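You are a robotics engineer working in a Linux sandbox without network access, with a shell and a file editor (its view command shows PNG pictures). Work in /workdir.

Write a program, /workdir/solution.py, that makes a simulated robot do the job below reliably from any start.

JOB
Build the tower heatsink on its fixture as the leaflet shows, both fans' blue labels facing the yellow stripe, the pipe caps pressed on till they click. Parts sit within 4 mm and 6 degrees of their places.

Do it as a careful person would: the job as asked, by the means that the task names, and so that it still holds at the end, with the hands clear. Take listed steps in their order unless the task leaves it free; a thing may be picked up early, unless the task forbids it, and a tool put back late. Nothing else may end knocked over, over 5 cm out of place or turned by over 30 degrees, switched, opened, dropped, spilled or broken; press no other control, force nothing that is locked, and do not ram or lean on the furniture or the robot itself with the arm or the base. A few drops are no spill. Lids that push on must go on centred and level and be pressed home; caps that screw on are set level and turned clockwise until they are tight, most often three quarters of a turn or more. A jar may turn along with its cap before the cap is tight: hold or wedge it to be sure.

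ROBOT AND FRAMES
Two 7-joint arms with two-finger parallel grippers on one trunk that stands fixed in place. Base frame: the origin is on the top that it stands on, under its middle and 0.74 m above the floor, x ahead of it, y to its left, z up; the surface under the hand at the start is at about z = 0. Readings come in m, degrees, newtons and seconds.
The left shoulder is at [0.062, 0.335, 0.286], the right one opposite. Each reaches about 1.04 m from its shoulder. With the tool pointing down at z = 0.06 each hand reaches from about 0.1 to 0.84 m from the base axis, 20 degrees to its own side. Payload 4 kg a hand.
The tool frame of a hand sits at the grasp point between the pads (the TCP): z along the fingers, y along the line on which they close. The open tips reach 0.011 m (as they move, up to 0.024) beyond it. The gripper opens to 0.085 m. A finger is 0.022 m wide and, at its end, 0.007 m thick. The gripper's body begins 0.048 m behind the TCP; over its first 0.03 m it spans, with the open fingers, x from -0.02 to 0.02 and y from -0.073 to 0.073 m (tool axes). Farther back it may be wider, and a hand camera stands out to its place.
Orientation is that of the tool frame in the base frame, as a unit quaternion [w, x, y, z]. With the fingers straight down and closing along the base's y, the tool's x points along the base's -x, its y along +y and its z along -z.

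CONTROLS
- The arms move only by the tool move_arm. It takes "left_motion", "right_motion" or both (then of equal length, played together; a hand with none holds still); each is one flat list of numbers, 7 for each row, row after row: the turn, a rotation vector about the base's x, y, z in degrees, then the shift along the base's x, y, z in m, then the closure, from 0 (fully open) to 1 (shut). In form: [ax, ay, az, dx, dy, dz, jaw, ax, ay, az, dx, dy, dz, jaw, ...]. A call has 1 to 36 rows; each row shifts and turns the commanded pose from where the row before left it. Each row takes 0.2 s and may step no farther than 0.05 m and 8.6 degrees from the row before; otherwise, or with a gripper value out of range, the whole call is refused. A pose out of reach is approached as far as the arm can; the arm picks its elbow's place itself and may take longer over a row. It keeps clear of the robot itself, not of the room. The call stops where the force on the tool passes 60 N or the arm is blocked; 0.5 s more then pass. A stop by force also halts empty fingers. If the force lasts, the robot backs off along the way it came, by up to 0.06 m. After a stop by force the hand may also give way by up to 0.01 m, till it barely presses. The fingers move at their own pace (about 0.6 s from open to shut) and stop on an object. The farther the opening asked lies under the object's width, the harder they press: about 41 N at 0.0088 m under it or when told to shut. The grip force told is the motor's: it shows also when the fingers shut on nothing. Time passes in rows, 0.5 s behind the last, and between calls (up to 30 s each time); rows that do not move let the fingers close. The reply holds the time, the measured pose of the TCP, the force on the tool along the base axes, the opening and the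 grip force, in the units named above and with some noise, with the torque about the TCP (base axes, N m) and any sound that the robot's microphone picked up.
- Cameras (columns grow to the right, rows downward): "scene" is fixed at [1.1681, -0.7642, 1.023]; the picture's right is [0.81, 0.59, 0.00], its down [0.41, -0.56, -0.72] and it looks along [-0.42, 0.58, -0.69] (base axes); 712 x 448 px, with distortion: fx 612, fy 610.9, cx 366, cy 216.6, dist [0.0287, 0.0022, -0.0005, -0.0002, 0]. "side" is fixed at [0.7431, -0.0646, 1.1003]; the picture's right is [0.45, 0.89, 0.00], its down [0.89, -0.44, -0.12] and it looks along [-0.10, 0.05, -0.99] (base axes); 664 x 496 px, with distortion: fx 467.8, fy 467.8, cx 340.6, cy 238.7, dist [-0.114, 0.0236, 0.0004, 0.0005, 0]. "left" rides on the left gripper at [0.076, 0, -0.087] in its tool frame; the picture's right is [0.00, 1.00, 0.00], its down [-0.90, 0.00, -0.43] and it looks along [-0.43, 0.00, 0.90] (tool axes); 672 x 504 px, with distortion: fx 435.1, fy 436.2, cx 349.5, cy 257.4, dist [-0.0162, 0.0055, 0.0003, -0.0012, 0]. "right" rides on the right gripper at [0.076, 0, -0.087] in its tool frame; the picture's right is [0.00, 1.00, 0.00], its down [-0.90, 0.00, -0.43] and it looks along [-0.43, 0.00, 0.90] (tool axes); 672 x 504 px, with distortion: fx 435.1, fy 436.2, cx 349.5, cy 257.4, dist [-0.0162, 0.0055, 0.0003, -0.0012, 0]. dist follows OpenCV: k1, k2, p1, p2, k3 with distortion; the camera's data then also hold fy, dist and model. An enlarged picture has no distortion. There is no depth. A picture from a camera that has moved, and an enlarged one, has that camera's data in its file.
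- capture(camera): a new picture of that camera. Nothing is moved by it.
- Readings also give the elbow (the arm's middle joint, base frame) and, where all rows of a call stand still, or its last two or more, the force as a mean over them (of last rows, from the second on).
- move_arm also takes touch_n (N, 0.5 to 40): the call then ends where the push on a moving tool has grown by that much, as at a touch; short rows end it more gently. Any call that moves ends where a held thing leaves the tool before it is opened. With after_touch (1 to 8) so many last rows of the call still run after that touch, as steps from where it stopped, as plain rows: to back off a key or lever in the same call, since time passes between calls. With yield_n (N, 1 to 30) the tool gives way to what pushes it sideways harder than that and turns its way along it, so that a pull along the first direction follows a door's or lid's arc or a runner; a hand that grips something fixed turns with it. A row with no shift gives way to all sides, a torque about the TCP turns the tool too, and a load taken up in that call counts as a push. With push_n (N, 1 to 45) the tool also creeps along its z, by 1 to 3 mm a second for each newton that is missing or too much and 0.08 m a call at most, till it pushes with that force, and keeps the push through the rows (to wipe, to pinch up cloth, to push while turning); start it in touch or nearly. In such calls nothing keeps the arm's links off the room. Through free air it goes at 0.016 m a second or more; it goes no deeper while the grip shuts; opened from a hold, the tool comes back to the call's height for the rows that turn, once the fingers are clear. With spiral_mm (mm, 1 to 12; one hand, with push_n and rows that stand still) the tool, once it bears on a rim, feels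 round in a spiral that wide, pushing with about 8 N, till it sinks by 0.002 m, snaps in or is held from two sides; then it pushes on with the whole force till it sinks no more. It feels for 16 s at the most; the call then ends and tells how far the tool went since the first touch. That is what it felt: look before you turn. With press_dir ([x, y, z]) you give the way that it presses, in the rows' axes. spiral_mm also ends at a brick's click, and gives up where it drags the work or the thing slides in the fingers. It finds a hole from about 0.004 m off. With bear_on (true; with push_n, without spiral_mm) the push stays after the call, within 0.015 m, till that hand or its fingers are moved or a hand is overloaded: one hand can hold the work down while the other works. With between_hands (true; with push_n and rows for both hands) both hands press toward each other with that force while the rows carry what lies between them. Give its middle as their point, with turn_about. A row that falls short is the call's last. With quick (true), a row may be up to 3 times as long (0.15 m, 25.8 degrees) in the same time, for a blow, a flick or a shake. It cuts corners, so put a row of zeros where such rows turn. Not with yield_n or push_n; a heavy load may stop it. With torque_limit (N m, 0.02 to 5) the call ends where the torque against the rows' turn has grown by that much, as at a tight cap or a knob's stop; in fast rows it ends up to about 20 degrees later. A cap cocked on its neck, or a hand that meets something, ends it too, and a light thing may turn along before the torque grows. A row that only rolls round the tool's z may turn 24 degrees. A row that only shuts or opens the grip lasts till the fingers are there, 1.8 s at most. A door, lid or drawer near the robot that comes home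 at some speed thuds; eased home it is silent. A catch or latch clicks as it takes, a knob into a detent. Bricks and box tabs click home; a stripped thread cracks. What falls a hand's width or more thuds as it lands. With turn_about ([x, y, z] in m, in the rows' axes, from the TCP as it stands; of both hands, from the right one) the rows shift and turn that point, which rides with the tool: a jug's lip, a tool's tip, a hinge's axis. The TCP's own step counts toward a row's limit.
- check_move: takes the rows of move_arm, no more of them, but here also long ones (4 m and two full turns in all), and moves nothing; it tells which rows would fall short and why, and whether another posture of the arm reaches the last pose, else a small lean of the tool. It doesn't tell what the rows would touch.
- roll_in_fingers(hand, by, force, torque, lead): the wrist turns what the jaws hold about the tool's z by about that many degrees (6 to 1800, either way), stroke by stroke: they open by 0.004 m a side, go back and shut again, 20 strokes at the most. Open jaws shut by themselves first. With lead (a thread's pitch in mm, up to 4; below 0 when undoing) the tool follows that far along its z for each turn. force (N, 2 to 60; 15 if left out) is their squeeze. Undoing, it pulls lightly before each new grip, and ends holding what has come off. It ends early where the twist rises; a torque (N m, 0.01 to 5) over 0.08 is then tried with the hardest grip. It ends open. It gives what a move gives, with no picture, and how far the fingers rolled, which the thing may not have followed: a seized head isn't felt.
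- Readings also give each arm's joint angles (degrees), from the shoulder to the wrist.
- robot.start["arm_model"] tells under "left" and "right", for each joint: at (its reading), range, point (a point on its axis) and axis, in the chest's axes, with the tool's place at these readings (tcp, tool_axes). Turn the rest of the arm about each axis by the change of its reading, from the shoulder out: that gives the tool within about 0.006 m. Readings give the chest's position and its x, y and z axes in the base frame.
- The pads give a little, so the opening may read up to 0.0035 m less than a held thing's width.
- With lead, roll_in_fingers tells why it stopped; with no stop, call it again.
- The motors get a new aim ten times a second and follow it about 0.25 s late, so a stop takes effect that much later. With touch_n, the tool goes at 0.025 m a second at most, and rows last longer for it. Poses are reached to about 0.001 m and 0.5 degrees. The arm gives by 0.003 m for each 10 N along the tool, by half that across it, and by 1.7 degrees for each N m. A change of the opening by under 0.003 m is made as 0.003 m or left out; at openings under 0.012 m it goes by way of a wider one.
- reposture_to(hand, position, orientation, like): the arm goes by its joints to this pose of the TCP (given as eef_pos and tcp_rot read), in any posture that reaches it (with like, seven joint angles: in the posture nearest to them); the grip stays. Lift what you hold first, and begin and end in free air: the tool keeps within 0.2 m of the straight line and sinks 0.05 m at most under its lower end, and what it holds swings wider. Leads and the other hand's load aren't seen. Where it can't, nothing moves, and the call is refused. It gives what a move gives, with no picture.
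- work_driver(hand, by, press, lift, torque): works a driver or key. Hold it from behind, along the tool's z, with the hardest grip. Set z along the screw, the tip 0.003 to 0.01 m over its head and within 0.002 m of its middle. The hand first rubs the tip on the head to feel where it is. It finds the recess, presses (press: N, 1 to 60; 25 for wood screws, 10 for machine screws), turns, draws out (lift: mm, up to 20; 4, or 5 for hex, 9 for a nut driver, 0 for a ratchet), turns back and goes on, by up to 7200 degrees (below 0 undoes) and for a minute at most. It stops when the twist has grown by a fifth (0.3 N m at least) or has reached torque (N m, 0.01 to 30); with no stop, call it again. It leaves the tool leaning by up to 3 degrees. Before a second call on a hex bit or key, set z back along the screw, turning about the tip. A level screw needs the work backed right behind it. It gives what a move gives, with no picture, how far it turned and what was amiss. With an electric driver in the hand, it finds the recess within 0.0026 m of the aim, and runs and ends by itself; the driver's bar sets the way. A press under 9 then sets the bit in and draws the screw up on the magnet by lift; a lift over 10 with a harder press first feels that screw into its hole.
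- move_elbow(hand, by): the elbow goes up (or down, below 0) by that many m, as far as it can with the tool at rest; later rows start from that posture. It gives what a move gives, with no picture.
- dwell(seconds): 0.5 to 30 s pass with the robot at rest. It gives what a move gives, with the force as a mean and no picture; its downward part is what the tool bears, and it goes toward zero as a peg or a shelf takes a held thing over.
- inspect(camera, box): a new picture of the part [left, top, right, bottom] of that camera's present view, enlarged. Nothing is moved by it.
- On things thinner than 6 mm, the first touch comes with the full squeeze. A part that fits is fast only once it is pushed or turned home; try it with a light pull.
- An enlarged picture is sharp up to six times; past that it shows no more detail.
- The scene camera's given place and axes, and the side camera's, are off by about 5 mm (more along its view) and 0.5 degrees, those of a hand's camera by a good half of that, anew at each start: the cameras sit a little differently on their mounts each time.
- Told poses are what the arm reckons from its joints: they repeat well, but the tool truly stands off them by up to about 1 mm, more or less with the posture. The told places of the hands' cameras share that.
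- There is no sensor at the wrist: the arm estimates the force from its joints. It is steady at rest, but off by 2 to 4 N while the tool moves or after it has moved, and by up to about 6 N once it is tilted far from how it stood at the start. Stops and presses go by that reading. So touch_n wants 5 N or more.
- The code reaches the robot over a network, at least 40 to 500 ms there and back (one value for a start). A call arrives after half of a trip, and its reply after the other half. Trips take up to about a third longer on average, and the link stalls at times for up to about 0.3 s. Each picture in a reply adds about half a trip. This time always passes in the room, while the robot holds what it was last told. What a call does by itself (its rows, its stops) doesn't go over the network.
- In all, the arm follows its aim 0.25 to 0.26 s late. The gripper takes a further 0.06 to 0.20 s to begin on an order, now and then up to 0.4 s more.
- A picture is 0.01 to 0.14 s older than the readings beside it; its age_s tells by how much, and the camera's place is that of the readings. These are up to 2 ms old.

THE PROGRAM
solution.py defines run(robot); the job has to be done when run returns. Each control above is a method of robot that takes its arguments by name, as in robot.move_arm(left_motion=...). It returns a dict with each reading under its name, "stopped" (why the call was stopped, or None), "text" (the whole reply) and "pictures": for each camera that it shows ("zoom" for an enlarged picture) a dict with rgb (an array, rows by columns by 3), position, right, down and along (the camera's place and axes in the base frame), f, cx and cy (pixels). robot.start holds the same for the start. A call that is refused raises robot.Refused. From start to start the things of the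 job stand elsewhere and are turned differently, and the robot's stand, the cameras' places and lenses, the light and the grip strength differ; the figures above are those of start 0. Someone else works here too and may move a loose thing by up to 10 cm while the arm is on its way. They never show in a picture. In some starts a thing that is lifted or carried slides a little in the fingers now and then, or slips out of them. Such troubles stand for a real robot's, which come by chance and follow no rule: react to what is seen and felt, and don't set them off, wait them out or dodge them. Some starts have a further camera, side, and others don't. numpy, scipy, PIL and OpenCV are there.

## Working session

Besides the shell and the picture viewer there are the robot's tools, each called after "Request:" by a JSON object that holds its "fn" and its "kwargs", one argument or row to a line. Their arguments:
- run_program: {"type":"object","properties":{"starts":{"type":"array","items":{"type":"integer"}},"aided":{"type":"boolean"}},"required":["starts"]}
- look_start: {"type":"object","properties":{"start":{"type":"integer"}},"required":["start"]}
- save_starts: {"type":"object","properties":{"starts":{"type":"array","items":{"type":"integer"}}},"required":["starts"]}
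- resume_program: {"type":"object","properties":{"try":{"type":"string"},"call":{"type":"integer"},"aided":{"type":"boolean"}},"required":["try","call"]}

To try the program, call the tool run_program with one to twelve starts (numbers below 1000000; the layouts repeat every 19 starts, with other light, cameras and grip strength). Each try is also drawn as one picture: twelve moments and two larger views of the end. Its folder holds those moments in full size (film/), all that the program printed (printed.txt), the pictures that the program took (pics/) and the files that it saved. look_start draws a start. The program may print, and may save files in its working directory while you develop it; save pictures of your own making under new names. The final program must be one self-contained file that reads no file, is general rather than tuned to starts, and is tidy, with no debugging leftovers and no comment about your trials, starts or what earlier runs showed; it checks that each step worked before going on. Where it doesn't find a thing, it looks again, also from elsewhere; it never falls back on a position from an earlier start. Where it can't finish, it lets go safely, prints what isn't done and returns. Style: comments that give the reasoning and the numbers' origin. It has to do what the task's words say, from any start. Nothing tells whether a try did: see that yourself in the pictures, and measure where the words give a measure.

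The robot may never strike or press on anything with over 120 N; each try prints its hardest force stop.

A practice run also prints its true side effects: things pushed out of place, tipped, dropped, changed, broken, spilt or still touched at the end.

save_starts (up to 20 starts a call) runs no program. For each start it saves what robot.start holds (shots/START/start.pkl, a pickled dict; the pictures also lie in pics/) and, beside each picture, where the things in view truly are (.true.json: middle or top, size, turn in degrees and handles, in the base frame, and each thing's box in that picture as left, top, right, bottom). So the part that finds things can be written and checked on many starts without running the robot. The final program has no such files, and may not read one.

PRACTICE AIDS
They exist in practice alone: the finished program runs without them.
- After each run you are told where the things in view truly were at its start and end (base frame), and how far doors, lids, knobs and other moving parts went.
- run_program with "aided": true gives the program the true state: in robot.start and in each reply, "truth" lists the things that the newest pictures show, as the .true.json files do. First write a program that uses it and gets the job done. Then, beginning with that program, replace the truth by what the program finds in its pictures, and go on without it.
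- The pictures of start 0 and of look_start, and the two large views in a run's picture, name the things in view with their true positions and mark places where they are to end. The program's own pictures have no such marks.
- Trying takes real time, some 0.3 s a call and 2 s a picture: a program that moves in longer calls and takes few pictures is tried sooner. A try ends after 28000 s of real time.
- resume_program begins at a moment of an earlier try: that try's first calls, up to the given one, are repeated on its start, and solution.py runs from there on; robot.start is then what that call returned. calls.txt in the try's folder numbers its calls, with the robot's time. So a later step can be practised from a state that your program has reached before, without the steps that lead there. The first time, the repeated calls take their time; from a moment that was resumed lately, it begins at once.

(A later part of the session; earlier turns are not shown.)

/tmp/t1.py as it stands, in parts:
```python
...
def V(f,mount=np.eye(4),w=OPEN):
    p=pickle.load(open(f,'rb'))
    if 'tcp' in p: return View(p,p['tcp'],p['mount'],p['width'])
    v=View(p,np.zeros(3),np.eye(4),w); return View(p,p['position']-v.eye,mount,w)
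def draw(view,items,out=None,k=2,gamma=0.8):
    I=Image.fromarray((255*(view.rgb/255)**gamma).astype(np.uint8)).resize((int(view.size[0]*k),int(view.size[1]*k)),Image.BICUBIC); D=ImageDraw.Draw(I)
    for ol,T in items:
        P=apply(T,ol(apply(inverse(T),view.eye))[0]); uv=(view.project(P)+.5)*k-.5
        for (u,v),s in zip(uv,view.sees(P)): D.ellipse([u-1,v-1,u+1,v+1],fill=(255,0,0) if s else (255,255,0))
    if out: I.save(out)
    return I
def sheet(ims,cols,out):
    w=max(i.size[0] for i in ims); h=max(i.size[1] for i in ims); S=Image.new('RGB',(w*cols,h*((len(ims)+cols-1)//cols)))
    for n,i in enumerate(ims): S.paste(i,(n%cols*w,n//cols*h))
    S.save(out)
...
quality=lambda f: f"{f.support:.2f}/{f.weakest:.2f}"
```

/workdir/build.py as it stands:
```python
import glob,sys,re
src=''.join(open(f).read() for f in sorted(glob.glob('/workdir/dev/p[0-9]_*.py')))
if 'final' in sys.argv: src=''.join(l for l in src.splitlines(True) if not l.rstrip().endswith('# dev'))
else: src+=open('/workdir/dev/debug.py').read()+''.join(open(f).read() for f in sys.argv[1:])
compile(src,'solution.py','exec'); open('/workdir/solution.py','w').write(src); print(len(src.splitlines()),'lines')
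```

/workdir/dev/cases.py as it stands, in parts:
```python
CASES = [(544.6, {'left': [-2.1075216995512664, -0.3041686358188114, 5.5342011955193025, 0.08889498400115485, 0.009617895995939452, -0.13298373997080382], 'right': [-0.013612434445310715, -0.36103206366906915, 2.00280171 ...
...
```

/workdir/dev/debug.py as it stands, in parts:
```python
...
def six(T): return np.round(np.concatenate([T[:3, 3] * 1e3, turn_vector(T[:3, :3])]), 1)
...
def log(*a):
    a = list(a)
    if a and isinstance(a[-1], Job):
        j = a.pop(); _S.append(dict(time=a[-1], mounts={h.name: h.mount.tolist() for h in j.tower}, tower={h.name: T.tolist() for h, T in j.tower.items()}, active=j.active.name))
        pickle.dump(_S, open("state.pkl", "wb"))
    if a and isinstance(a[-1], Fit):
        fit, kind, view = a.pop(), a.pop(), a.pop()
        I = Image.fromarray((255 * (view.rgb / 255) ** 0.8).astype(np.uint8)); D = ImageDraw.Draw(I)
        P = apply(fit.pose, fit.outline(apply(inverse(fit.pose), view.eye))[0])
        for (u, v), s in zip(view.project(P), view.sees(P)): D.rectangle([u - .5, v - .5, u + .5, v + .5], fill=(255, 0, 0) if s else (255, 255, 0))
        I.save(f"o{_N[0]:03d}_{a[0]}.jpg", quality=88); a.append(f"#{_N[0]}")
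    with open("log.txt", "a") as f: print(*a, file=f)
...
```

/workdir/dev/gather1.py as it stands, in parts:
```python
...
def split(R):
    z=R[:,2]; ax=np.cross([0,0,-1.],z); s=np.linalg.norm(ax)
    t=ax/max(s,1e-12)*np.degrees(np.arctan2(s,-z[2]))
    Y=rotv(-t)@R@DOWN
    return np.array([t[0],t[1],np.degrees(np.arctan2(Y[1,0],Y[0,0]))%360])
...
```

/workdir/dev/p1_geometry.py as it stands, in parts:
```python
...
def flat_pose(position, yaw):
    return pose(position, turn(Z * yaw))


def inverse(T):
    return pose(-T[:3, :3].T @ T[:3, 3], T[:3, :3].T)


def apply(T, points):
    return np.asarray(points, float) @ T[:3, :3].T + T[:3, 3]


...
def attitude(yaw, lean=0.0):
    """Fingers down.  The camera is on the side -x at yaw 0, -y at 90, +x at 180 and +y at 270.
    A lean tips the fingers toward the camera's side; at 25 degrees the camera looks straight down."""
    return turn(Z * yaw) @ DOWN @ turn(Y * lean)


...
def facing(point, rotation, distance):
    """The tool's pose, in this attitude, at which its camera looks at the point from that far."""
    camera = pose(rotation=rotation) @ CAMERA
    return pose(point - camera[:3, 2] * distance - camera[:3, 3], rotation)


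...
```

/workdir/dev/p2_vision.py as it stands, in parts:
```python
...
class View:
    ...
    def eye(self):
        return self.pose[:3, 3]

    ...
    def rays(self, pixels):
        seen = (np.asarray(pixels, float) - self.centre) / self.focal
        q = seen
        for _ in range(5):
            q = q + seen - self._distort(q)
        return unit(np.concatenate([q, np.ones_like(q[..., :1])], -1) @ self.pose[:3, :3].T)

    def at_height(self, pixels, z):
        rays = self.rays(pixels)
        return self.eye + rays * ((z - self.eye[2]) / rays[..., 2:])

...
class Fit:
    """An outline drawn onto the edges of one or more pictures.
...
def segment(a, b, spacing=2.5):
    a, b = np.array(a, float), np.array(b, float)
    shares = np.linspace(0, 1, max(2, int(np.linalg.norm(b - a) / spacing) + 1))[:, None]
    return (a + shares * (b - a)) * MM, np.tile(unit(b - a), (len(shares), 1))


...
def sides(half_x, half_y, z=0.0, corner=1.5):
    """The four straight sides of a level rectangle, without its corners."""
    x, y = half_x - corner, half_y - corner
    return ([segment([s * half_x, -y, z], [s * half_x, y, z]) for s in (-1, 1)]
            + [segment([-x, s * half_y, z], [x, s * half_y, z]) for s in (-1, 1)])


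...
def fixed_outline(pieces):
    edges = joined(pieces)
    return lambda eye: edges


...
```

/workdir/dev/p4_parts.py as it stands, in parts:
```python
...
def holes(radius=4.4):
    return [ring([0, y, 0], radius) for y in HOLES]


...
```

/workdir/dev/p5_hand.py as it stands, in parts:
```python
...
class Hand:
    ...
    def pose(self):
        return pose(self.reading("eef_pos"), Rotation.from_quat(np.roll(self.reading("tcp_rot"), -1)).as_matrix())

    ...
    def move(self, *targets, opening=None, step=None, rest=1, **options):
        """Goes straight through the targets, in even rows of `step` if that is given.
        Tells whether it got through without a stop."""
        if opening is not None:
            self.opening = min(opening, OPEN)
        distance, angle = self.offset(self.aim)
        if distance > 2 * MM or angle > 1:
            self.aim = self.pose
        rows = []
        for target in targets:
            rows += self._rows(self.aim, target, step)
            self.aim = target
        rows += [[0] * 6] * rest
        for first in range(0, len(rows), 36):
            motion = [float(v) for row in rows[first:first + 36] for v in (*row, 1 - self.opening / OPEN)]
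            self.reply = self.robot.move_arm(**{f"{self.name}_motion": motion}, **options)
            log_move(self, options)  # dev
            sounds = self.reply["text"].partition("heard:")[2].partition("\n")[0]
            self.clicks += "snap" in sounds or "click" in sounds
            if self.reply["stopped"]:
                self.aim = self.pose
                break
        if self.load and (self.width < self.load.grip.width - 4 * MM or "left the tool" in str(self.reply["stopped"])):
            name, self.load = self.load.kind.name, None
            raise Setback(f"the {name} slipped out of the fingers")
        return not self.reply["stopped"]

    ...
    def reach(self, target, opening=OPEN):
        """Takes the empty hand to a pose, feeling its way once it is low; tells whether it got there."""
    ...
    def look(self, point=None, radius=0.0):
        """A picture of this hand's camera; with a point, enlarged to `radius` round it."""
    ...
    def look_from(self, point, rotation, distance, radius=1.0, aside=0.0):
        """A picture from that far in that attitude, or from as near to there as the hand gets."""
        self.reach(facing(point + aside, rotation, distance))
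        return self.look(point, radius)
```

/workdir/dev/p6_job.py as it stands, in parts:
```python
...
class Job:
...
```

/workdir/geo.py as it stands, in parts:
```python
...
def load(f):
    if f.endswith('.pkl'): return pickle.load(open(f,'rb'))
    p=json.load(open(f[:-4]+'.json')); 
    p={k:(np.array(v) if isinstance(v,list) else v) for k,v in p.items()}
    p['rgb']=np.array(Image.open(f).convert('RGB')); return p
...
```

View /tmp/m.png

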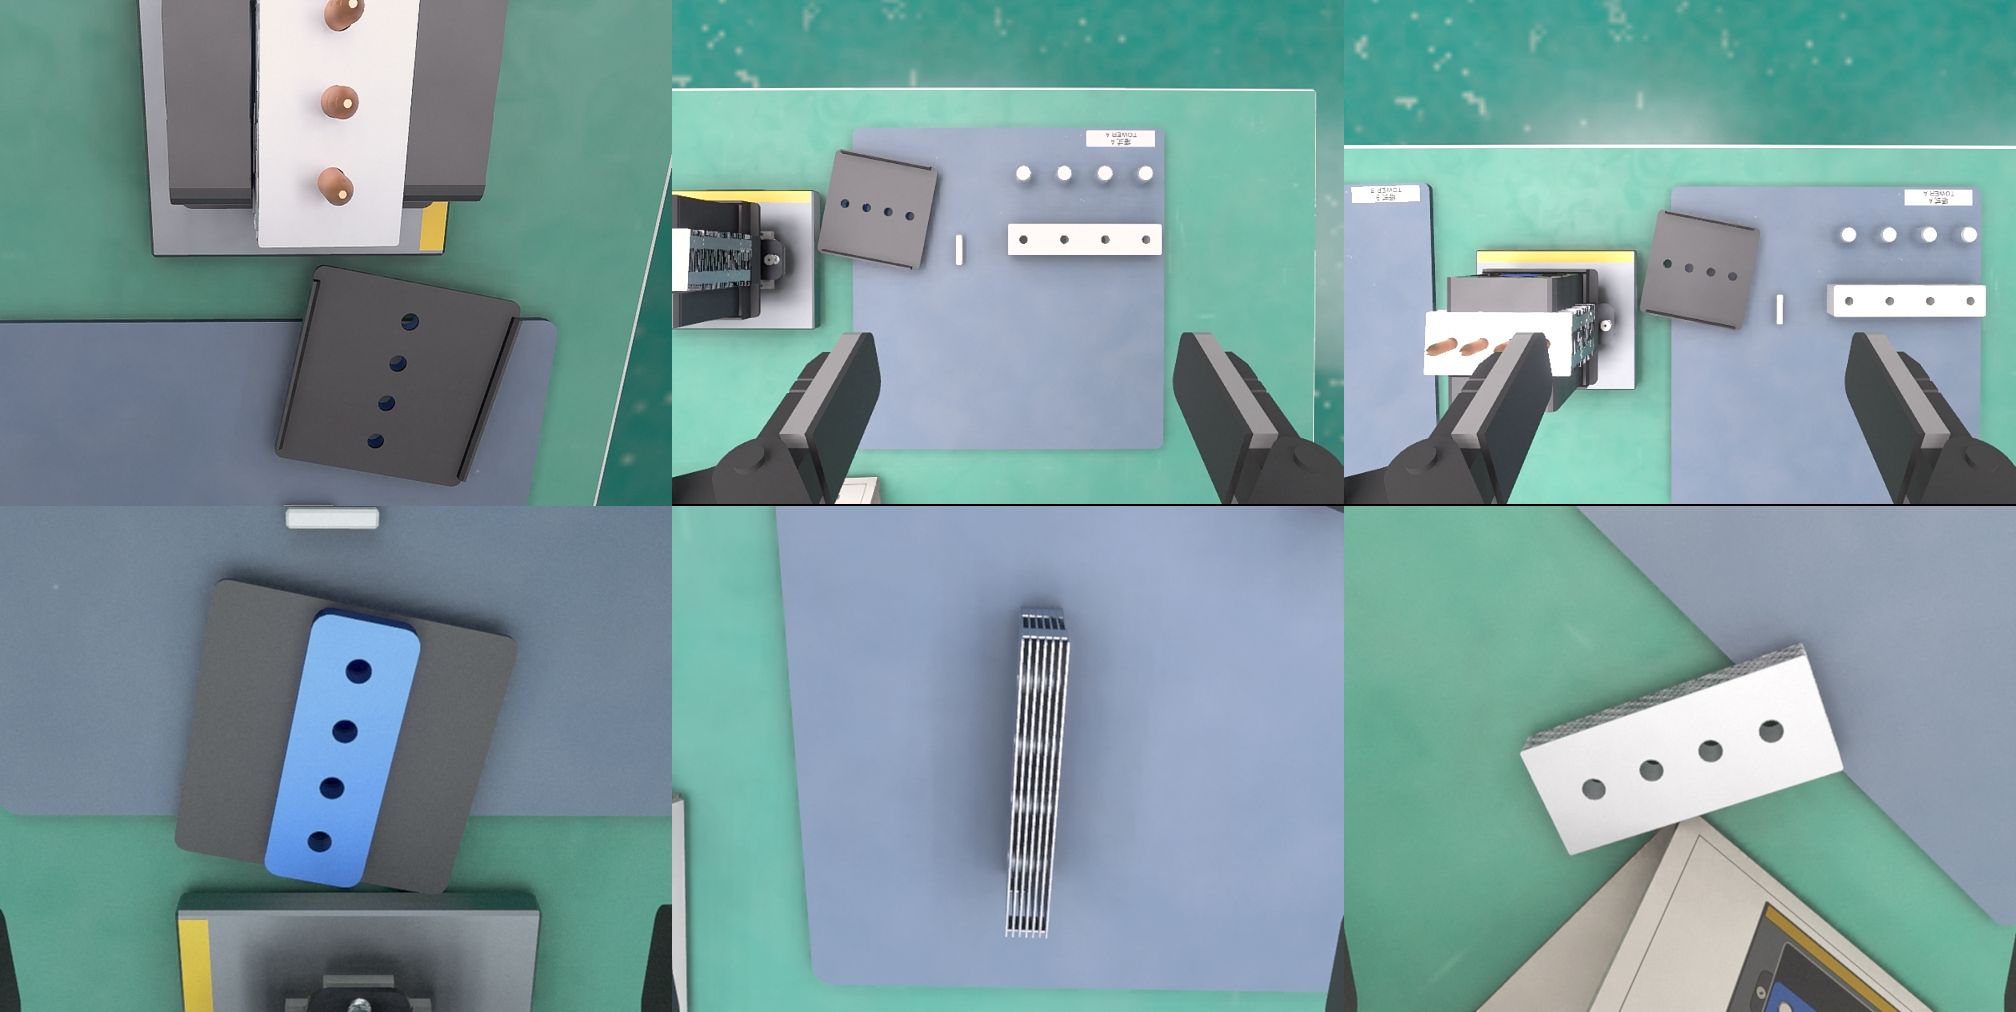

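```bash
cd /workdir; for d in runs/*; do if [ -f $d/log.txt ]; then grep -H "TROUBLE.*slipped" $d/log.txt | sed 's/  */ /g; s/runs\///; s/\/log.txt:TROUBLE the//; s/slipped out of the fingers//' | cut -c1-75; fi; done; grep -c . /dev/null; awk '/---- fin pack \[0, 0, 0\]/{p=1} p' runs/027_start110/log.txt | grep "^seat\|^entry" | sed 's/  */ /g' | head -8
```

```text
014_start11 fan cradle  [ 394.4 -224.3 79.3 -107.2 -107.8 -33.8]
014_start16 fin pack  [ 384.8 344.2 62.7 115.9 -115.1 22.4]
014_start16 fan  [570.6 302.4 109.5 180. 1.3 0.5]
014_start2 fin pack  [ 357.1 185.3 198. 116.1 -115.2 22.3]
014_start5 top cover  [ 410.4 -399.6 163.8 127.3 126.9 0.4]
015_start16 heat pipe  [ 457.5 -39.6 289.9 -126.5 -127.2 -0.4]
015_start16 heat pipe  [456.7 -39. 329.1 126.8 127.5 -0.2]
015_start2 spring bracket  [ 509.5 -303.3 57.4 -105.5 -105.7 -36. ]
016_start2 spring bracket 
026_start14 heat pipe  [ 587.2 -404.1 252.8 -159.8 65.1 21.8]
026_start5 heat pipe  [ 457.3 -61.3 229.5 -126.5 -127.2 -0.7]
026_start5 fin pack  [ 507.5 173.2 245.7 115.6 -115.1 22.4]
026_start5 fin pack  [ 529.3 69. 249.3 115.8 -114.8 22.8]
026_start5 fin pack  [ 548.1 125.4 64.6 106.4 -115.2 28.4]
027_start101 heat pipe  [456.9 -10.9 311.6 127. 127. 0.4]
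027_start102 fin pack  [ 405.7 248.3 200.8 114.3 -117. 22. ]
027_start104 fan  [ 476.2 234.9 262. -179.7 -0.5 0.4]
027_start106 top cover  [476.1 -96.7 229.9 126.5 127.9 -0.7]
027_start109 fan cradle  [ 395. -225.7 246.4 -107.3 -108.4 -33.7]
027_start109 fin pack  [ 433. 233.4 247.9 115.8 -115.8 22.5]
027_start110 fan cradle  [ 393.7 -274.2 74.8 -107.2 -107.5 -33.2]
027_start110 top cover  [ 478.2 -135.5 227.5 127.4 126.7 -1.1]
0
entry False 86.8 [ 0.3 0.2 -0.8]
seat True 0.2 [0.6 1.6 0.9] [-0.3 -0.6 0.2 0. -0. -0.2]
seated fin pack [ 0.6 0.4 -1.3 0.1 0.1 -0. ] q 0.91/0.94 #53
entry False 73.3 [ 1.2 -1. 0.5]
seat True 0.4 [-0.4 0.2 0.9] [ 0.4 -0.6 0.4 -0. 0.1 0.2]
seated fin pack [ 1. 0.4 -1.2 0.1 0.1 -0.1] q 0.90/0.88 #57
entry False 59.9 [ 0.7 -0.3 -0.4]
seat True 0.5 [0.4 1.3 1.2] [ 0.3 -0.4 0.5 -0.1 0. -0.1]
```

```bash
cd /workdir && ls runs/027_start110/o*; ls start0/pics shots 2>/dev/null | head -30
```

```text
runs/027_start110/o015_close.jpg
runs/027_start110/o016_close.jpg
runs/027_start110/o017_held.jpg
runs/027_start110/o018_seated.jpg
runs/027_start110/o020_close.jpg
runs/027_start110/o021_close.jpg
runs/027_start110/o022_held.jpg
runs/027_start110/o023_seated.jpg
runs/027_start110/o024_close.jpg
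runs/027_start110/o025_close.jpg
runs/027_start110/o026_held.jpg
runs/027_start110/o027_seated.jpg
runs/027_start110/o028_close.jpg
runs/027_start110/o029_close.jpg
runs/027_start110/o030_held.jpg
runs/027_start110/o031_seated.jpg
runs/027_start110/o032_close.jpg
runs/027_start110/o033_close.jpg
runs/027_start110/o034_held.jpg
runs/027_start110/o035_seated.jpg
runs/027_start110/o037_close.jpg
runs/027_start110/o038_close.jpg
runs/027_start110/o039_held.jpg
runs/027_start110/o040_seated.jpg
runs/027_start110/o042_close.jpg
runs/027_start110/o043_close.jpg
runs/027_start110/o045_close.jpg
runs/027_start110/o046_close.jpg
runs/027_start110/o047_held.jpg
runs/027_start110/o048_seated.jpg
runs/027_start110/o050_close.jpg
runs/027_start110/o051_close.jpg
runs/027_start110/o052_held.jpg
runs/027_start110/o053_seated.jpg
runs/027_start110/o054_close.jpg
runs/027_start110/o055_close.jpg
runs/027_start110/o056_held.jpg
runs/027_start110/o057_seated.jpg
runs/027_start110/o058_close.jpg
runs/027_start110/o059_close.jpg
runs/027_start110/o060_held.jpg
runs/027_start110/o061_seated.jpg
runs/027_start110/o062_close.jpg
runs/027_start110/o063_close.jpg
runs/027_start110/o064_held.jpg
runs/027_start110/o065_seated.jpg
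runs/027_start110/o066_close.jpg
runs/027_start110/o067_close.jpg
runs/027_start110/o068_held.jpg
runs/027_start110/o069_seated.jpg
runs/027_start110/o071_close.jpg
runs/027_start110/o072_close.jpg
runs/027_start110/o073_held.jpg
runs/027_start110/o074_seated.jpg
runs/027_start110/o075_close.jpg
runs/027_start110/o076_close.jpg
runs/027_start110/o077_held.jpg
runs/027_start110/o078_seated.jpg
runs/027_start110/o080_close.jpg
runs/027_start110/o081_close.jpg
runs/027_start110/o082_seated.jpg
runs/027_start110/o083_seated.jpg
runs/027_start110/o084_seated.jpg
shots:
0
1
10
11
12
13
14
15
16
17
18
2
3
4
5
6
7
8
9

start0/pics:
000_left.json
000_left.png
000_right.json
000_right.png
000_scene.json
000_scene.png
000_side.json
000_side.png
```

```bash
cd /workdir && cat > /tmp/a.py <<'E'
exec(open('/tmp/t1.py').read())
fs=['runs/027_start110/v%03d.pkl'%n for n in (15,37,42,43,48,53,80,81,39)]
sheet([draw(V(f),[],k=1) for f in fs],3,'/tmp/m.png')
E
python3 /tmp/a.py; python3 -c "
import json;d=json.load(open('/workdir/shots/0/pics/'+[f for f in __import__('os').listdir('/workdir/shots/0/pics') if 'side' in f and 'true' in f][0]))
for t in (d if isinstance(d,list) else d.get('things',d)): print({k:v for k,v in t.items() if k!='box'})
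" | cut -c1-220 | awk '!s[substr($0,1,22)]++'
```

```text
{'name': 'base block', 'centre': [0.635, -0.195, 0.018], 'size': [0.084, 0.038, 0.024], 'yaw': 90.0, 'tilt': 0, 'foot_top_z': [0.006, 0.03]}
{'name': 'spring bracket', 'centre': [0.56, -0.195, 0.021], 'size': [0.128, 0.038, 0.014], 'yaw': 90.0, 'tilt': 0, 'foot_top_z': [0.014, 0.028]}
{'name': 'fan cradle', 'centre': [0.445, -0.19, 0.021], 'size': [0.104, 0.104, 0.03], 'yaw': 90.0, 'tilt': 0, 'foot_top_z': [0.006, 0.036]}
{'name': 'tower fan', 'centre': [0.634, 0.378, 0.046], 'size': [0.08, 0.025, 0.08], 'yaw': 91.0, 'tilt': 0, 'foot_top_z': [0.006, 0.086]}
{'name': 'fin pack', 'centre': [0.648, 0.219, 0.013], 'size': [0.104, 0.044, 0.014], 'yaw': 91.0, 'tilt': 0, 'foot_top_z': [0.006, 0.02]}
{'name': 'top cover', 'centre': [0.46, -0.35, 0.015], 'size': [0.104, 0.104, 0.018], 'yaw': 90.0, 'tilt': 0, 'foot_top_z': [0.006, 0.024]}
{'name': 'short heat pipe', 'centre': [0.57, -0.41, 0.082], 'size': [0.008, 0.008, 0.152], 'yaw': 90.0, 'tilt': 0, 'foot_top_z': [0.006, 0.158]}
{'name': 'pipe cap', 'centre': [0.635, -0.41, 0.017], 'size': [0.016, 0.016, 0.021], 'yaw': 90.0, 'tilt': 0, 'foot_top_z': [0.006, 0.027]}
```

View /tmp/m.png

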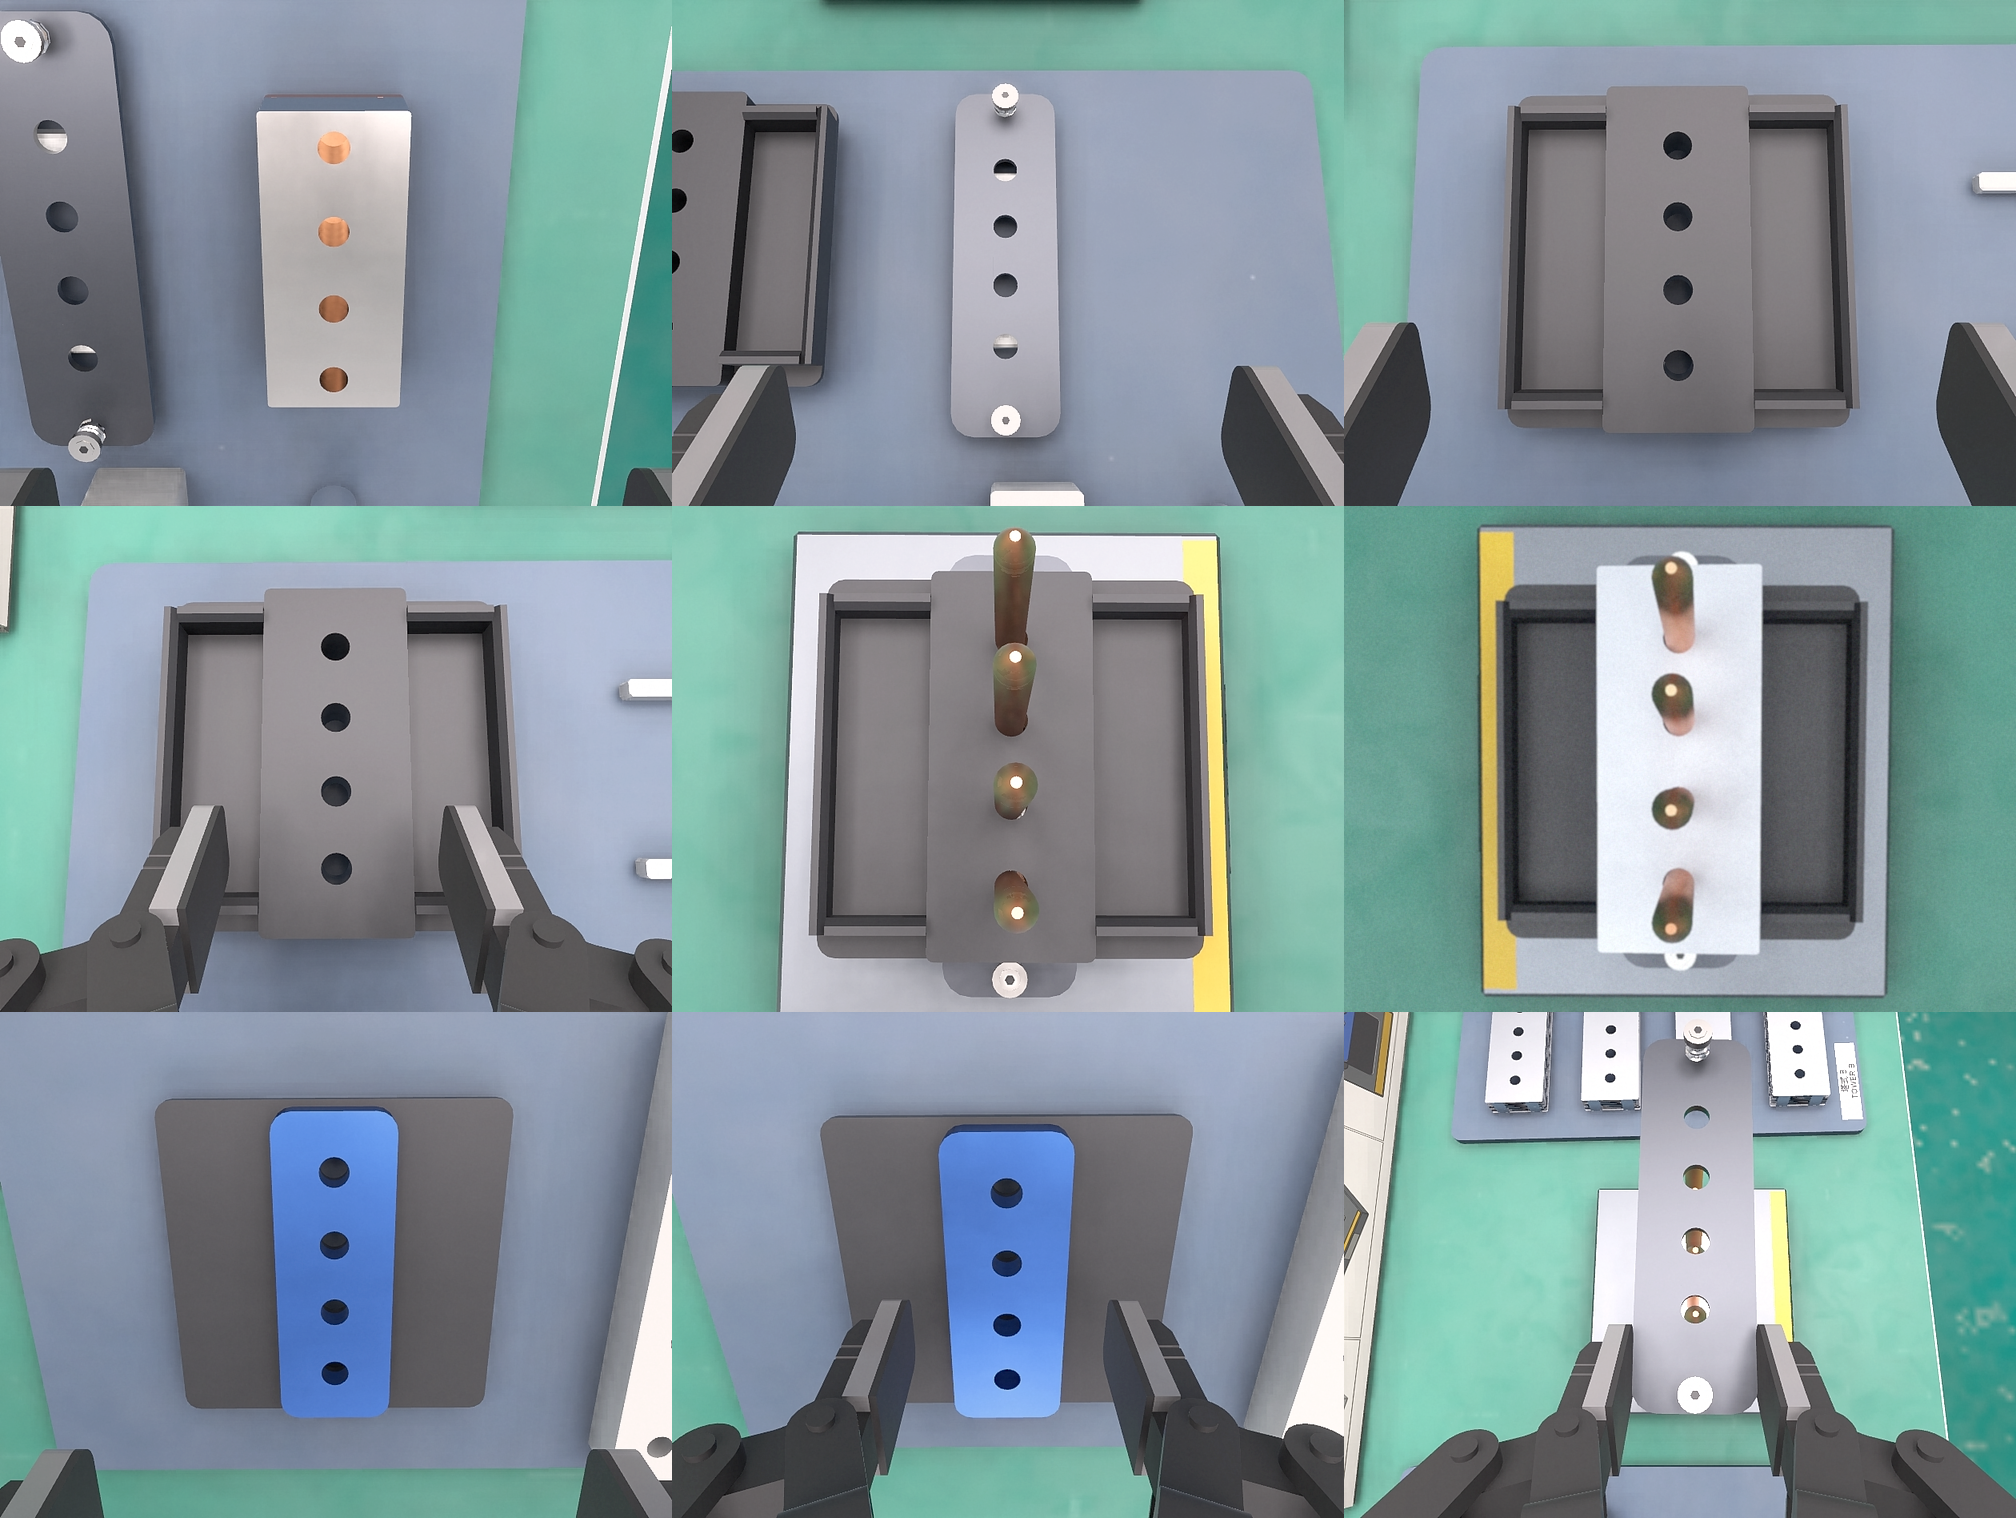

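```bash
cd /workdir && cat dev/cases.py; cat /tmp/mkcase.py; grep -n "" runs/027_start110/calls.txt | tail -45 | cut -c1-120 | head -14; grep -n "TROUBLE the top" -B2 runs/027_start110/log.txt | cut -c1-200
```

```text
CASES = [(544.6, {'left': [-2.1075216995512664, -0.3041686358188114, 5.5342011955193025, 0.08889498400115485, 0.009617895995939452, -0.13298373997080382], 'right': [-0.013612434445310715, -0.36103206366906915, 2.002801713483544, 0.17423712758494822, 0.17205147935922713, 0.3180873966708039]}, {'left': [500.2, -49.7, 18.1, 0.0, 0.0, 0.2], 'right': [500.0, -49.8, 17.8, 0.0, 0.0, -0.1]}), (536.2, {'left': [3.1682845558528614, -2.1918857406070487, -3.313431554624377, -0.049087078551347356, 0.2548223023293682, -0.20455185249879526], 'right': [-0.36053827486541945, -4.368188709013107, 5.3693325380120935, -0.06399336698063443, 0.23928526882660472, 0.10407414325697968]}, {'left': [499.8, 0.1, 18.5, 0.0, 0.0, -0.0], 'right': [500.2, 0.9, 18.8, 0.0, 0.0, 0.0]}), (540.0, {'left': [0.4014877883197425, 1.9012130045576074, -0.9179660985382868, 0.013931186894975816, 0.06319642451322742, 0.22979359752318737], 'right': [2.459885514518359, -1.9927440411887039, -0.388957742163513, 0.20999743015420028, 0.14281621382000734, 0.24122716204615352]}, {'left': [500.2, -49.8, 18.0, 0.0, 0.0, 0.0], 'right': [500.2, -50.2, 18.0, 0.0, 0.0, -0.1]}), (940.9, {'left': [1.1653366613201384, -0.0059866803126829415, -1.1829024116460112, 0.17455226229473303, -0.26869668885396064, 0.2971707596302383], 'right': [4.474672115410481, 1.4362104032962995, 0.583918002781687, -0.17038351563701995, -0.019588527313332497, -0.08175017681349682]}, {'left': [550.2, 0.6, 18.4, 0.0, 0.0, -0.0], 'right': [550.1, 0.0, 18.3, 0.0, 0.0, 0.0]})]
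def restored(robot):
    job = Job(robot)
    t, m, tw = min(CASES, key=lambda c: abs(c[0] - robot.start["time"]))
    for h in (job.left, job.right):
        h.mount = moves(np.array([m[h.name]]))[0]; job.tower[h] = moves(np.array([tw[h.name]]))[0]
    if "pictures" not in robot.start or "left" not in robot.start["pictures"] or "right" not in robot.start["pictures"]:
        robot.start["pictures"] = {n: robot.capture(camera=n)["pictures"][n] for n in ("left", "right")}
    job.active = job.left
    return job
import pickle,sys,re,numpy as np
from scipy.spatial.transform import Rotation
def case(run,call,views):
    d=f'/workdir/runs/{run}/'
    t=[float(l.split()[1]) for l in open(d+'calls.txt') if l.split() and l.split()[0]==str(call)][0]
    m={}; tw={}
    for l in open(d+'log.txt'):
        if l.startswith('cal'):
            a=re.findall(r'\[([^\]]*)\]',l); n=l.split()[1]
            v=[list(map(float,x.split())) for x in a]; m[n]=v[0]; tw[n]=v[1]
    for n,k in views.items():
        M=pickle.load(open(d+f'v{k:03d}.pkl','rb'))['mount']; m[n]=[*(M[:3,3]*1e3).tolist(),*Rotation.from_matrix(M[:3,:3]).as_rotvec(degrees=True).tolist()]
    return t,m,tw
C=[case('016_start2',206,dict(right=34,left=46)),case('016_start6',237,dict(right=50,left=62)),case('016_start13',212,dict(right=35,left=47)),case('016_start7',339,dict(right=85,left=97))]
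open('/workdir/dev/cases.py','w').write('\nCASES = '+repr(C)+'''
def restored(robot):
    job = Job(robot)
    t, m, tw = min(CASES, key=lambda c: abs(c[0] - robot.start["time"]))
    for h in (job.left, job.right):
        h.mount = moves(np.array([m[h.name]]))[0]; job.tower[h] = moves(np.array([tw[h.name]]))[0]
    if "pictures" not in robot.start or "left" not in robot.start["pictures"] or "right" not in robot.start["pictures"]:
        robot.start["pictures"] = {n: robot.capture(camera=n)["pictures"][n] for n in ("left", "right")}
    job.active = job.left
    return job
''')
print([c[0] for c in C])
368:368 948.6 s move_arm
369:369 952.3 s reposture_to
370:370 955.2 s move_arm
371:371 955.6 s capture
372:372 963.0 s move_arm
373:373 968.0 s move_arm
374:374 968.4 s inspect
375:375 973.2 s move_arm
376:376 973.6 s inspect
377:377 975.5 s move_arm
378:378 977.9 s move_arm
379:379 980.0 s move_arm
380:380 982.0 s move_arm
381:381 985.9 s move_arm
446-      mv r 982.0 [ 409.5 -399.3   70.6] d [ 0.   0.8 -1.4] F [ 0.  -0.6 -1.9] w 36.1 q [-10  29   1 122  -1  29 102]  
447-      mv r 985.9 [ 478.2 -135.5  227.5] d [-22.3 -87.3  10.9] F [ 0.2 -0.8  0.4] w 0.0 q [21 25 -6 89  4 66 62]  ['heard: thud', 'stopped in row 15 (right hand): the held thing left the tool; the 
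448:TROUBLE the top cover slipped out of the fingers [ 478.2 -135.5  227.5  127.4  126.7   -1.1]
```

```bash
cd /workdir && cat > /tmp/mkcase.py <<'E'
import pickle,sys
C=[]
for a in sys.argv[1:]:
    run,call=a.split(':'); d=f'/workdir/runs/{run}/'
    t=[float(l.split()[1]) for l in open(d+'calls.txt') if l.split() and l.split()[0]==call][0]
    S=pickle.load(open(d+'state.pkl','rb')); k=max(i for i,s in enumerate(S) if s['time']<=t+0.01)
    C.append(dict(S[k],time=t,done=k)); print(a,t,'step',k)
open('/workdir/dev/cases.py','w').write('\nCASES = '+repr(C)+'''
def restored(robot):
    job = Job(robot)
    c = min(CASES, key=lambda c: abs(c["time"] - robot.start["time"]))
    for h in (job.left, job.right):
        h.mount = np.array(c["mounts"][h.name]); job.tower[h] = np.array(c["tower"][h.name])
    if any(n not in robot.start.get("pictures", {}) for n in ("left", "right")):
        robot.start["pictures"] = {n: robot.capture(camera=n)["pictures"][n] for n in ("left", "right")}
    job.done = c["done"]
    job.active = min((job.left, job.right), key=lambda h: -np.linalg.norm(h.pose[:3, 3] - [0.45, 0.34 * h.side, 0.35]))
    return job
''')
E
python3 /tmp/mkcase.py 027_start110:383
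cat > /tmp/x.py <<'E'
def run(robot):
    job = restored(robot); h = job.right
    c = np.array([0.55, -0.194, 0.02])
    for yaw, lean, d in ((270, 25, 0.25), (180, 25, 0.22), (90, 0, 0.25), (270, 60, 0.25), (90, -25, 0.25), (180, -20, 0.22)):
        print(h.reach(facing(c, attitude(yaw, lean), d)), six(h.pose)); h.look(c, 0.075)
    t = job.tower[h][:3, 3]
    for p, yaw in (([-0.25, -0.15, 0], 180), ([-0.25, -0.15, 0], 270), ([-0.25, 0.1, 0], 270)):
        h.look_from(t + p, attitude(yaw, 10), 0.48)
E
python3 build.py dev/cases.py /tmp/x.py
```

```text
027_start110:383 989.9 step 14
1465 lines
```

Request:
{"fn": "resume_program", "kwargs": {
  "try": "027_start110",
  "call": 383,
  "aided": false
}}

```text
start 110: the program ran to its end; ended at 1090 s after 28 calls; force stops 0; side effects: none; picture: runs/028_start110/film.png
truly, at the start (base frame, m): base block middle [0.585, -0.245, 0.018], turned 90.0 degrees; spring bracket middle [0.51, -0.245, 0.021], turned 90.0 degrees; fan cradle middle [0.395, -0.24, 0.021], turned 90.0 degrees; tower fan middle [0.568, 0.317, 0.046], turned 91.0 degrees; tower fan middle [0.483, 0.315, 0.046], turned 91.0 degrees; fin pack middle [0.583, 0.157, 0.013], turned 91.0 degrees; fin pack middle [0.509, 0.155, 0.013], turned 91.0 degrees; fin pack middle [0.435, 0.154, 0.013], turned 91.0 degrees; fin pack middle [0.362, 0.152, 0.013], turned 91.0 degrees; fin pack middle [0.383, 0.312, 0.013], turned 91.0 degrees; top cover middle [0.41, -0.4, 0.015], turned 90.0 degrees; short heat pipe middle [0.52, -0.46, 0.082], turned 90.0 degrees; short heat pipe middle [0.52, -0.42, 0.082], turned 90.0 degrees; short heat pipe middle [0.52, -0.38, 0.082], turned 90.0 degrees; short heat pipe middle [0.52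, -0.34, 0.082], turned 90.0 degrees; pipe cap middle [0.585, -0.46, 0.017], turned 90.0 degrees
truly, at the end (base frame, m): base block middle [0.5, -0.049, 0.03], turned 90.0 degrees; spring bracket middle [0.501, -0.049, 0.049], turned 90.0 degrees; fan cradle middle [0.501, -0.049, 0.06], turned 90.0 degrees; tower fan middle [0.536, -0.049, 0.102], turned 90.0 degrees; tower fan middle [0.465, -0.049, 0.102], turned 90.0 degrees; fin pack middle [0.501, -0.049, 0.109], turned 90.0 degrees; fin pack middle [0.501, -0.049, 0.081], turned 90.0 degrees; fin pack middle [0.502, -0.049, 0.137], turned 90.0 degrees; fin pack middle [0.501, -0.049, 0.095], turned 90.0 degrees; fin pack middle [0.502, -0.049, 0.123], turned 90.0 degrees; top cover middle [0.55, -0.194, 0.015], turned 79.0 degrees; short heat pipe middle [0.501, -0.082, 0.098], turned 90.0 degrees; short heat pipe middle [0.501, -0.06, 0.098], turned 90.0 degrees; short heat pipe middle [0.501, -0.016, 0.098], turned 92.0 degrees; short heat pipe middle [0.501, -0.038, 0.098], turned 92.0 degrees; pipe cap middle [0.585, -0.46, 0.017], turned 90.0 degrees
True [ 549.9 -223.7  159.6 -113.3 -113.5  -25.1]
True [ 520.5 -194.6  129.6  175.5    0.5   39. ]
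True [ 549.9 -226.3  158.9  127.5 -127.1    0. ]
True [ 549.9 -298.2  117.7  -90.8  -90.7  -52.5]
True [ 550.3 -281.5  133.1 -113.3  113.5   25. ]
True [ 605.2 -195.2  118.6  177.     0.   -31.5]
```

```bash
cd /workdir && cat > /tmp/a.py <<'E'
exec(open('/tmp/t1.py').read())
fs=['runs/028_start110/v%03d.pkl'%n for n in range(1,10)]
sheet([draw(V(f),[],k=1) for f in fs],3,'/tmp/m.png')
E
python3 /tmp/a.py
```

```text
(no output)
```

View /tmp/m.png

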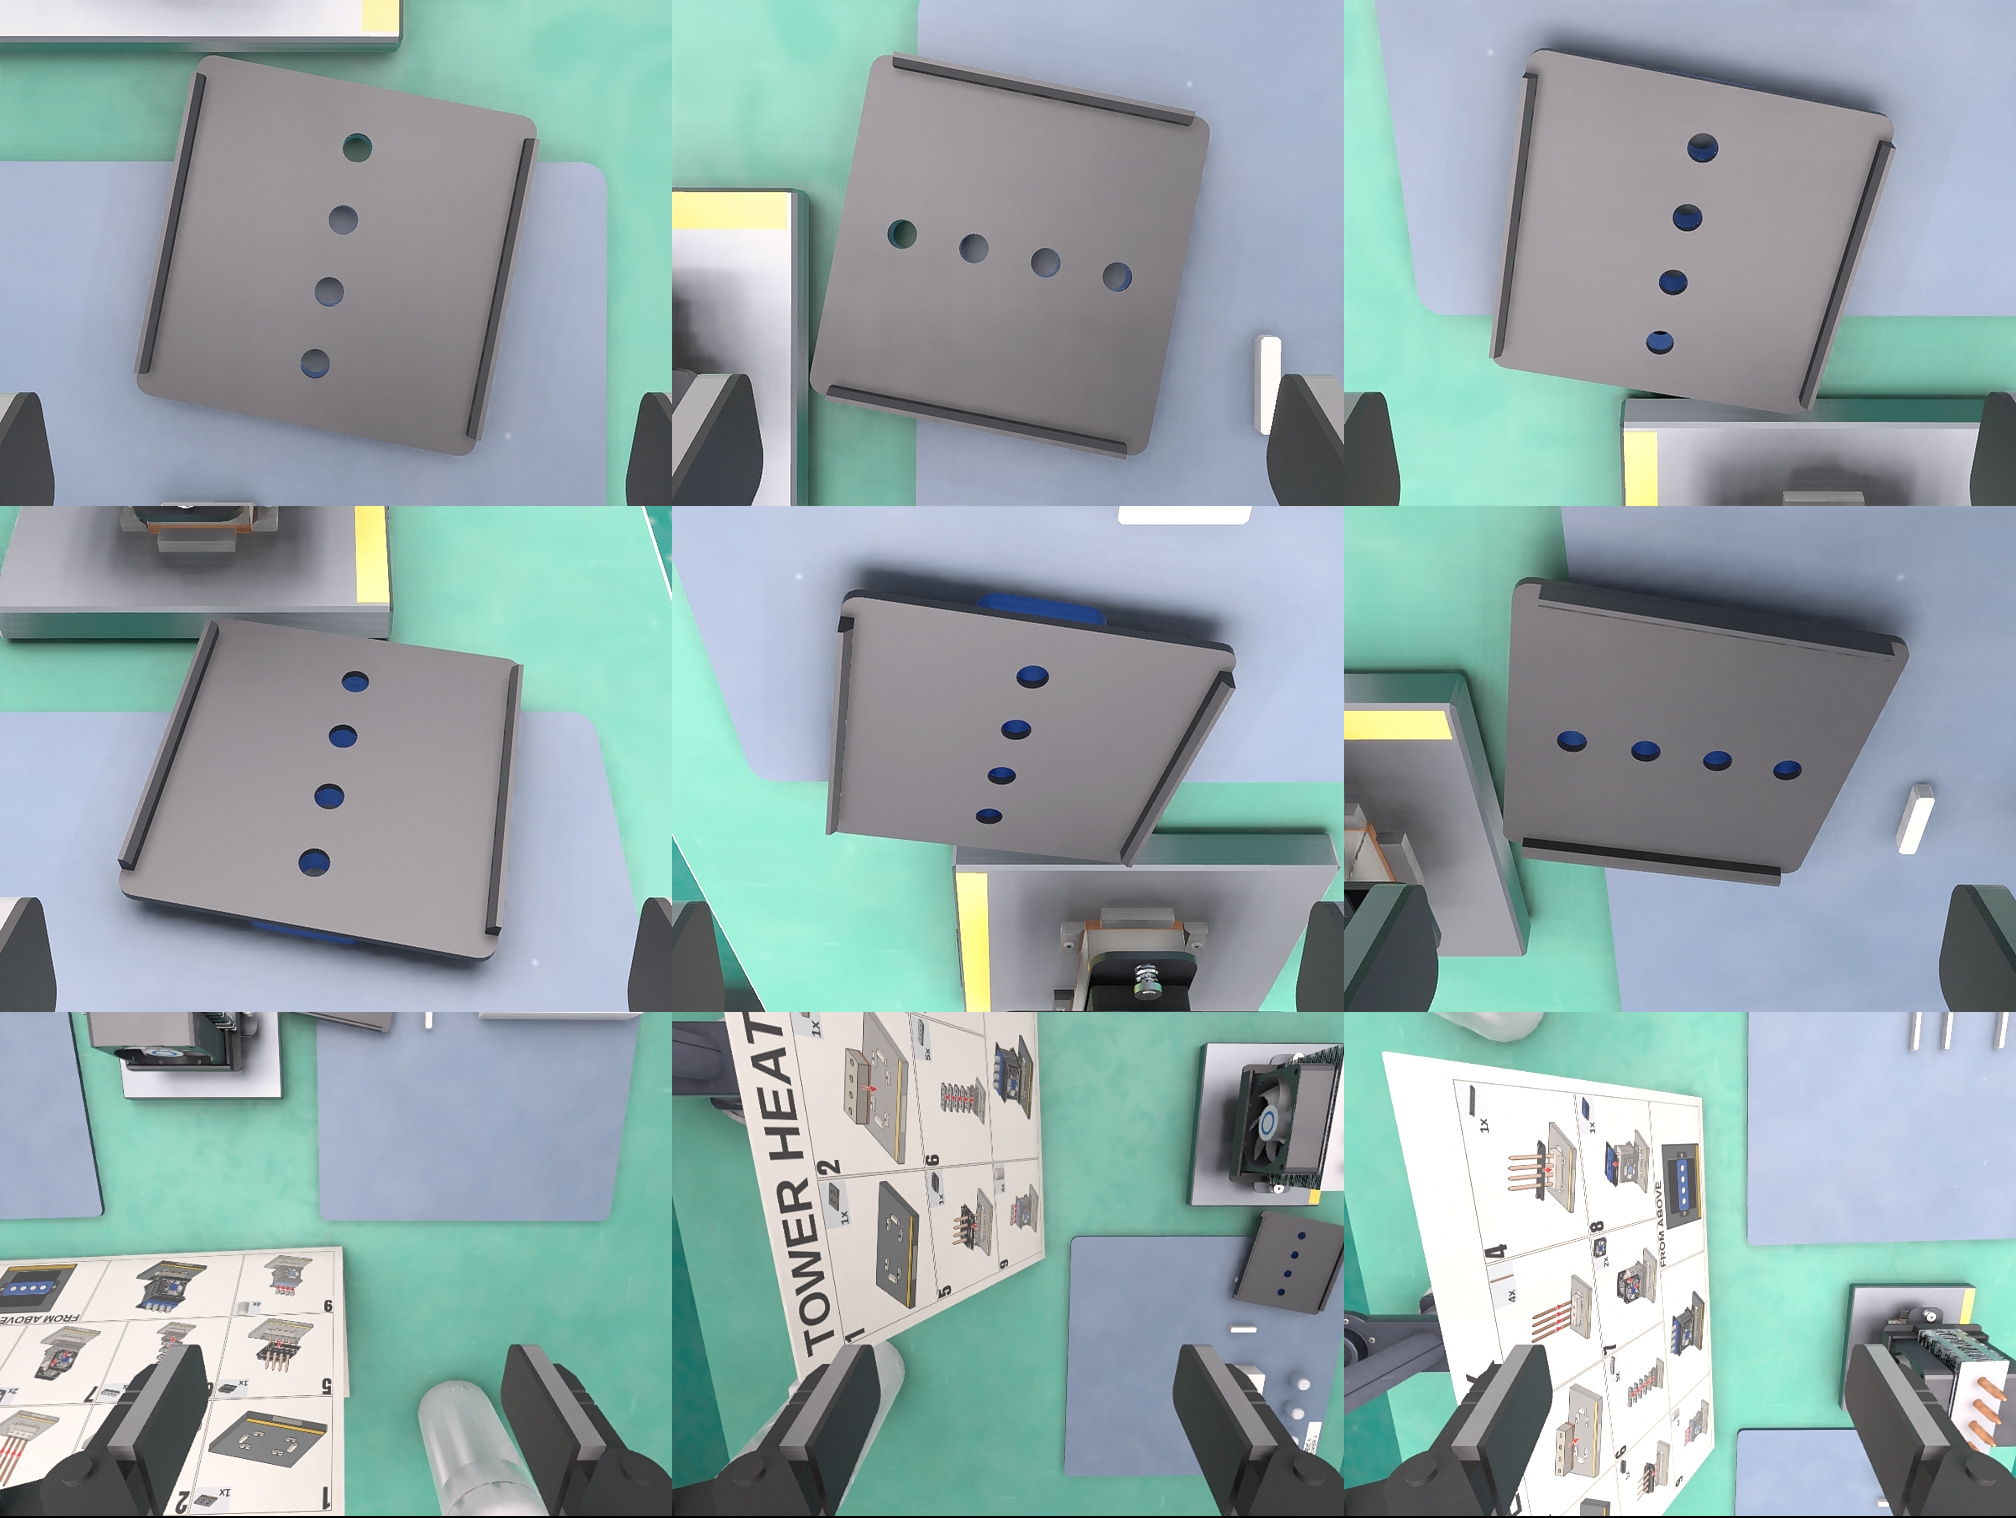

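```bash
cd /workdir && cat > /tmp/a.py <<'E'
exec(open('/tmp/t1.py').read())
vs=[V('runs/028_start110/v%03d.pkl'%n) for n in range(1,10)]
print(vs[7].at_height([372,243],0),vs[8].at_height([358,86],0),vs[8].at_height([371,436],0),vs[6].at_height([343,235],0))
for z in (0.2,0.22,0.24): print(z,vs[8].at_height([39,39],z), vs[8].at_height([115,500],z), vs[7].at_height([58,2],z),vs[7].at_height([128,360],z))
plate=fixed_outline(sides(52,52,corner=7)[2:]+holes())
g=flat_pose([0.55,-0.194,0.02],-11)
f=Fit(vs[:3],plate,g,[4,4,4,3,3,3]); print(six(f.pose),quality(f))
def tri(a):
    A=np.zeros((3,3));b=np.zeros(3)
    for k,p in a:
        r=vs[k].rays(p); M=np.eye(3)-np.outer(r,r); A+=M; b+=M@vs[k].eye
    return apply(inverse(f.pose),np.linalg.solve(A,b))*1e3
ims=[]
lip=fixed_outline([segment([s*x,-46,z],[s*x,46,z],4) for s in(-1,1) for x,z in ((52,4),(49,4),(49,0))]+sides(52,52,corner=7)[2:]+holes())
for k in (0,3,4,5): ims.append(draw(vs[k],[(lip,f.pose)],k=1.5))
sheet(ims,2,'/tmp/m.png')
E
python3 /tmp/a.py
```

```text
[ 0.28 -0.19  0.  ] [0.26 0.23 0.  ] [ 0.28 -0.2   0.  ] [ 0.27 -0.19  0.  ]
0.2 [0.07 0.24 0.2 ] [ 0.06 -0.1   0.2 ] [0.08 0.01 0.2 ] [ 0.09 -0.22  0.2 ]
0.22 [0.08 0.23 0.22] [ 0.07 -0.08  0.22] [0.09 0.   0.22] [ 0.1  -0.21  0.22]
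0.24 [0.09 0.23 0.24] [ 0.09 -0.06  0.24] [ 0.1  -0.    0.24] [ 0.11 -0.2   0.24]
[ 549.8 -194.3   18.5    0.2   -0.1  -11.1] 0.88/0.92
```

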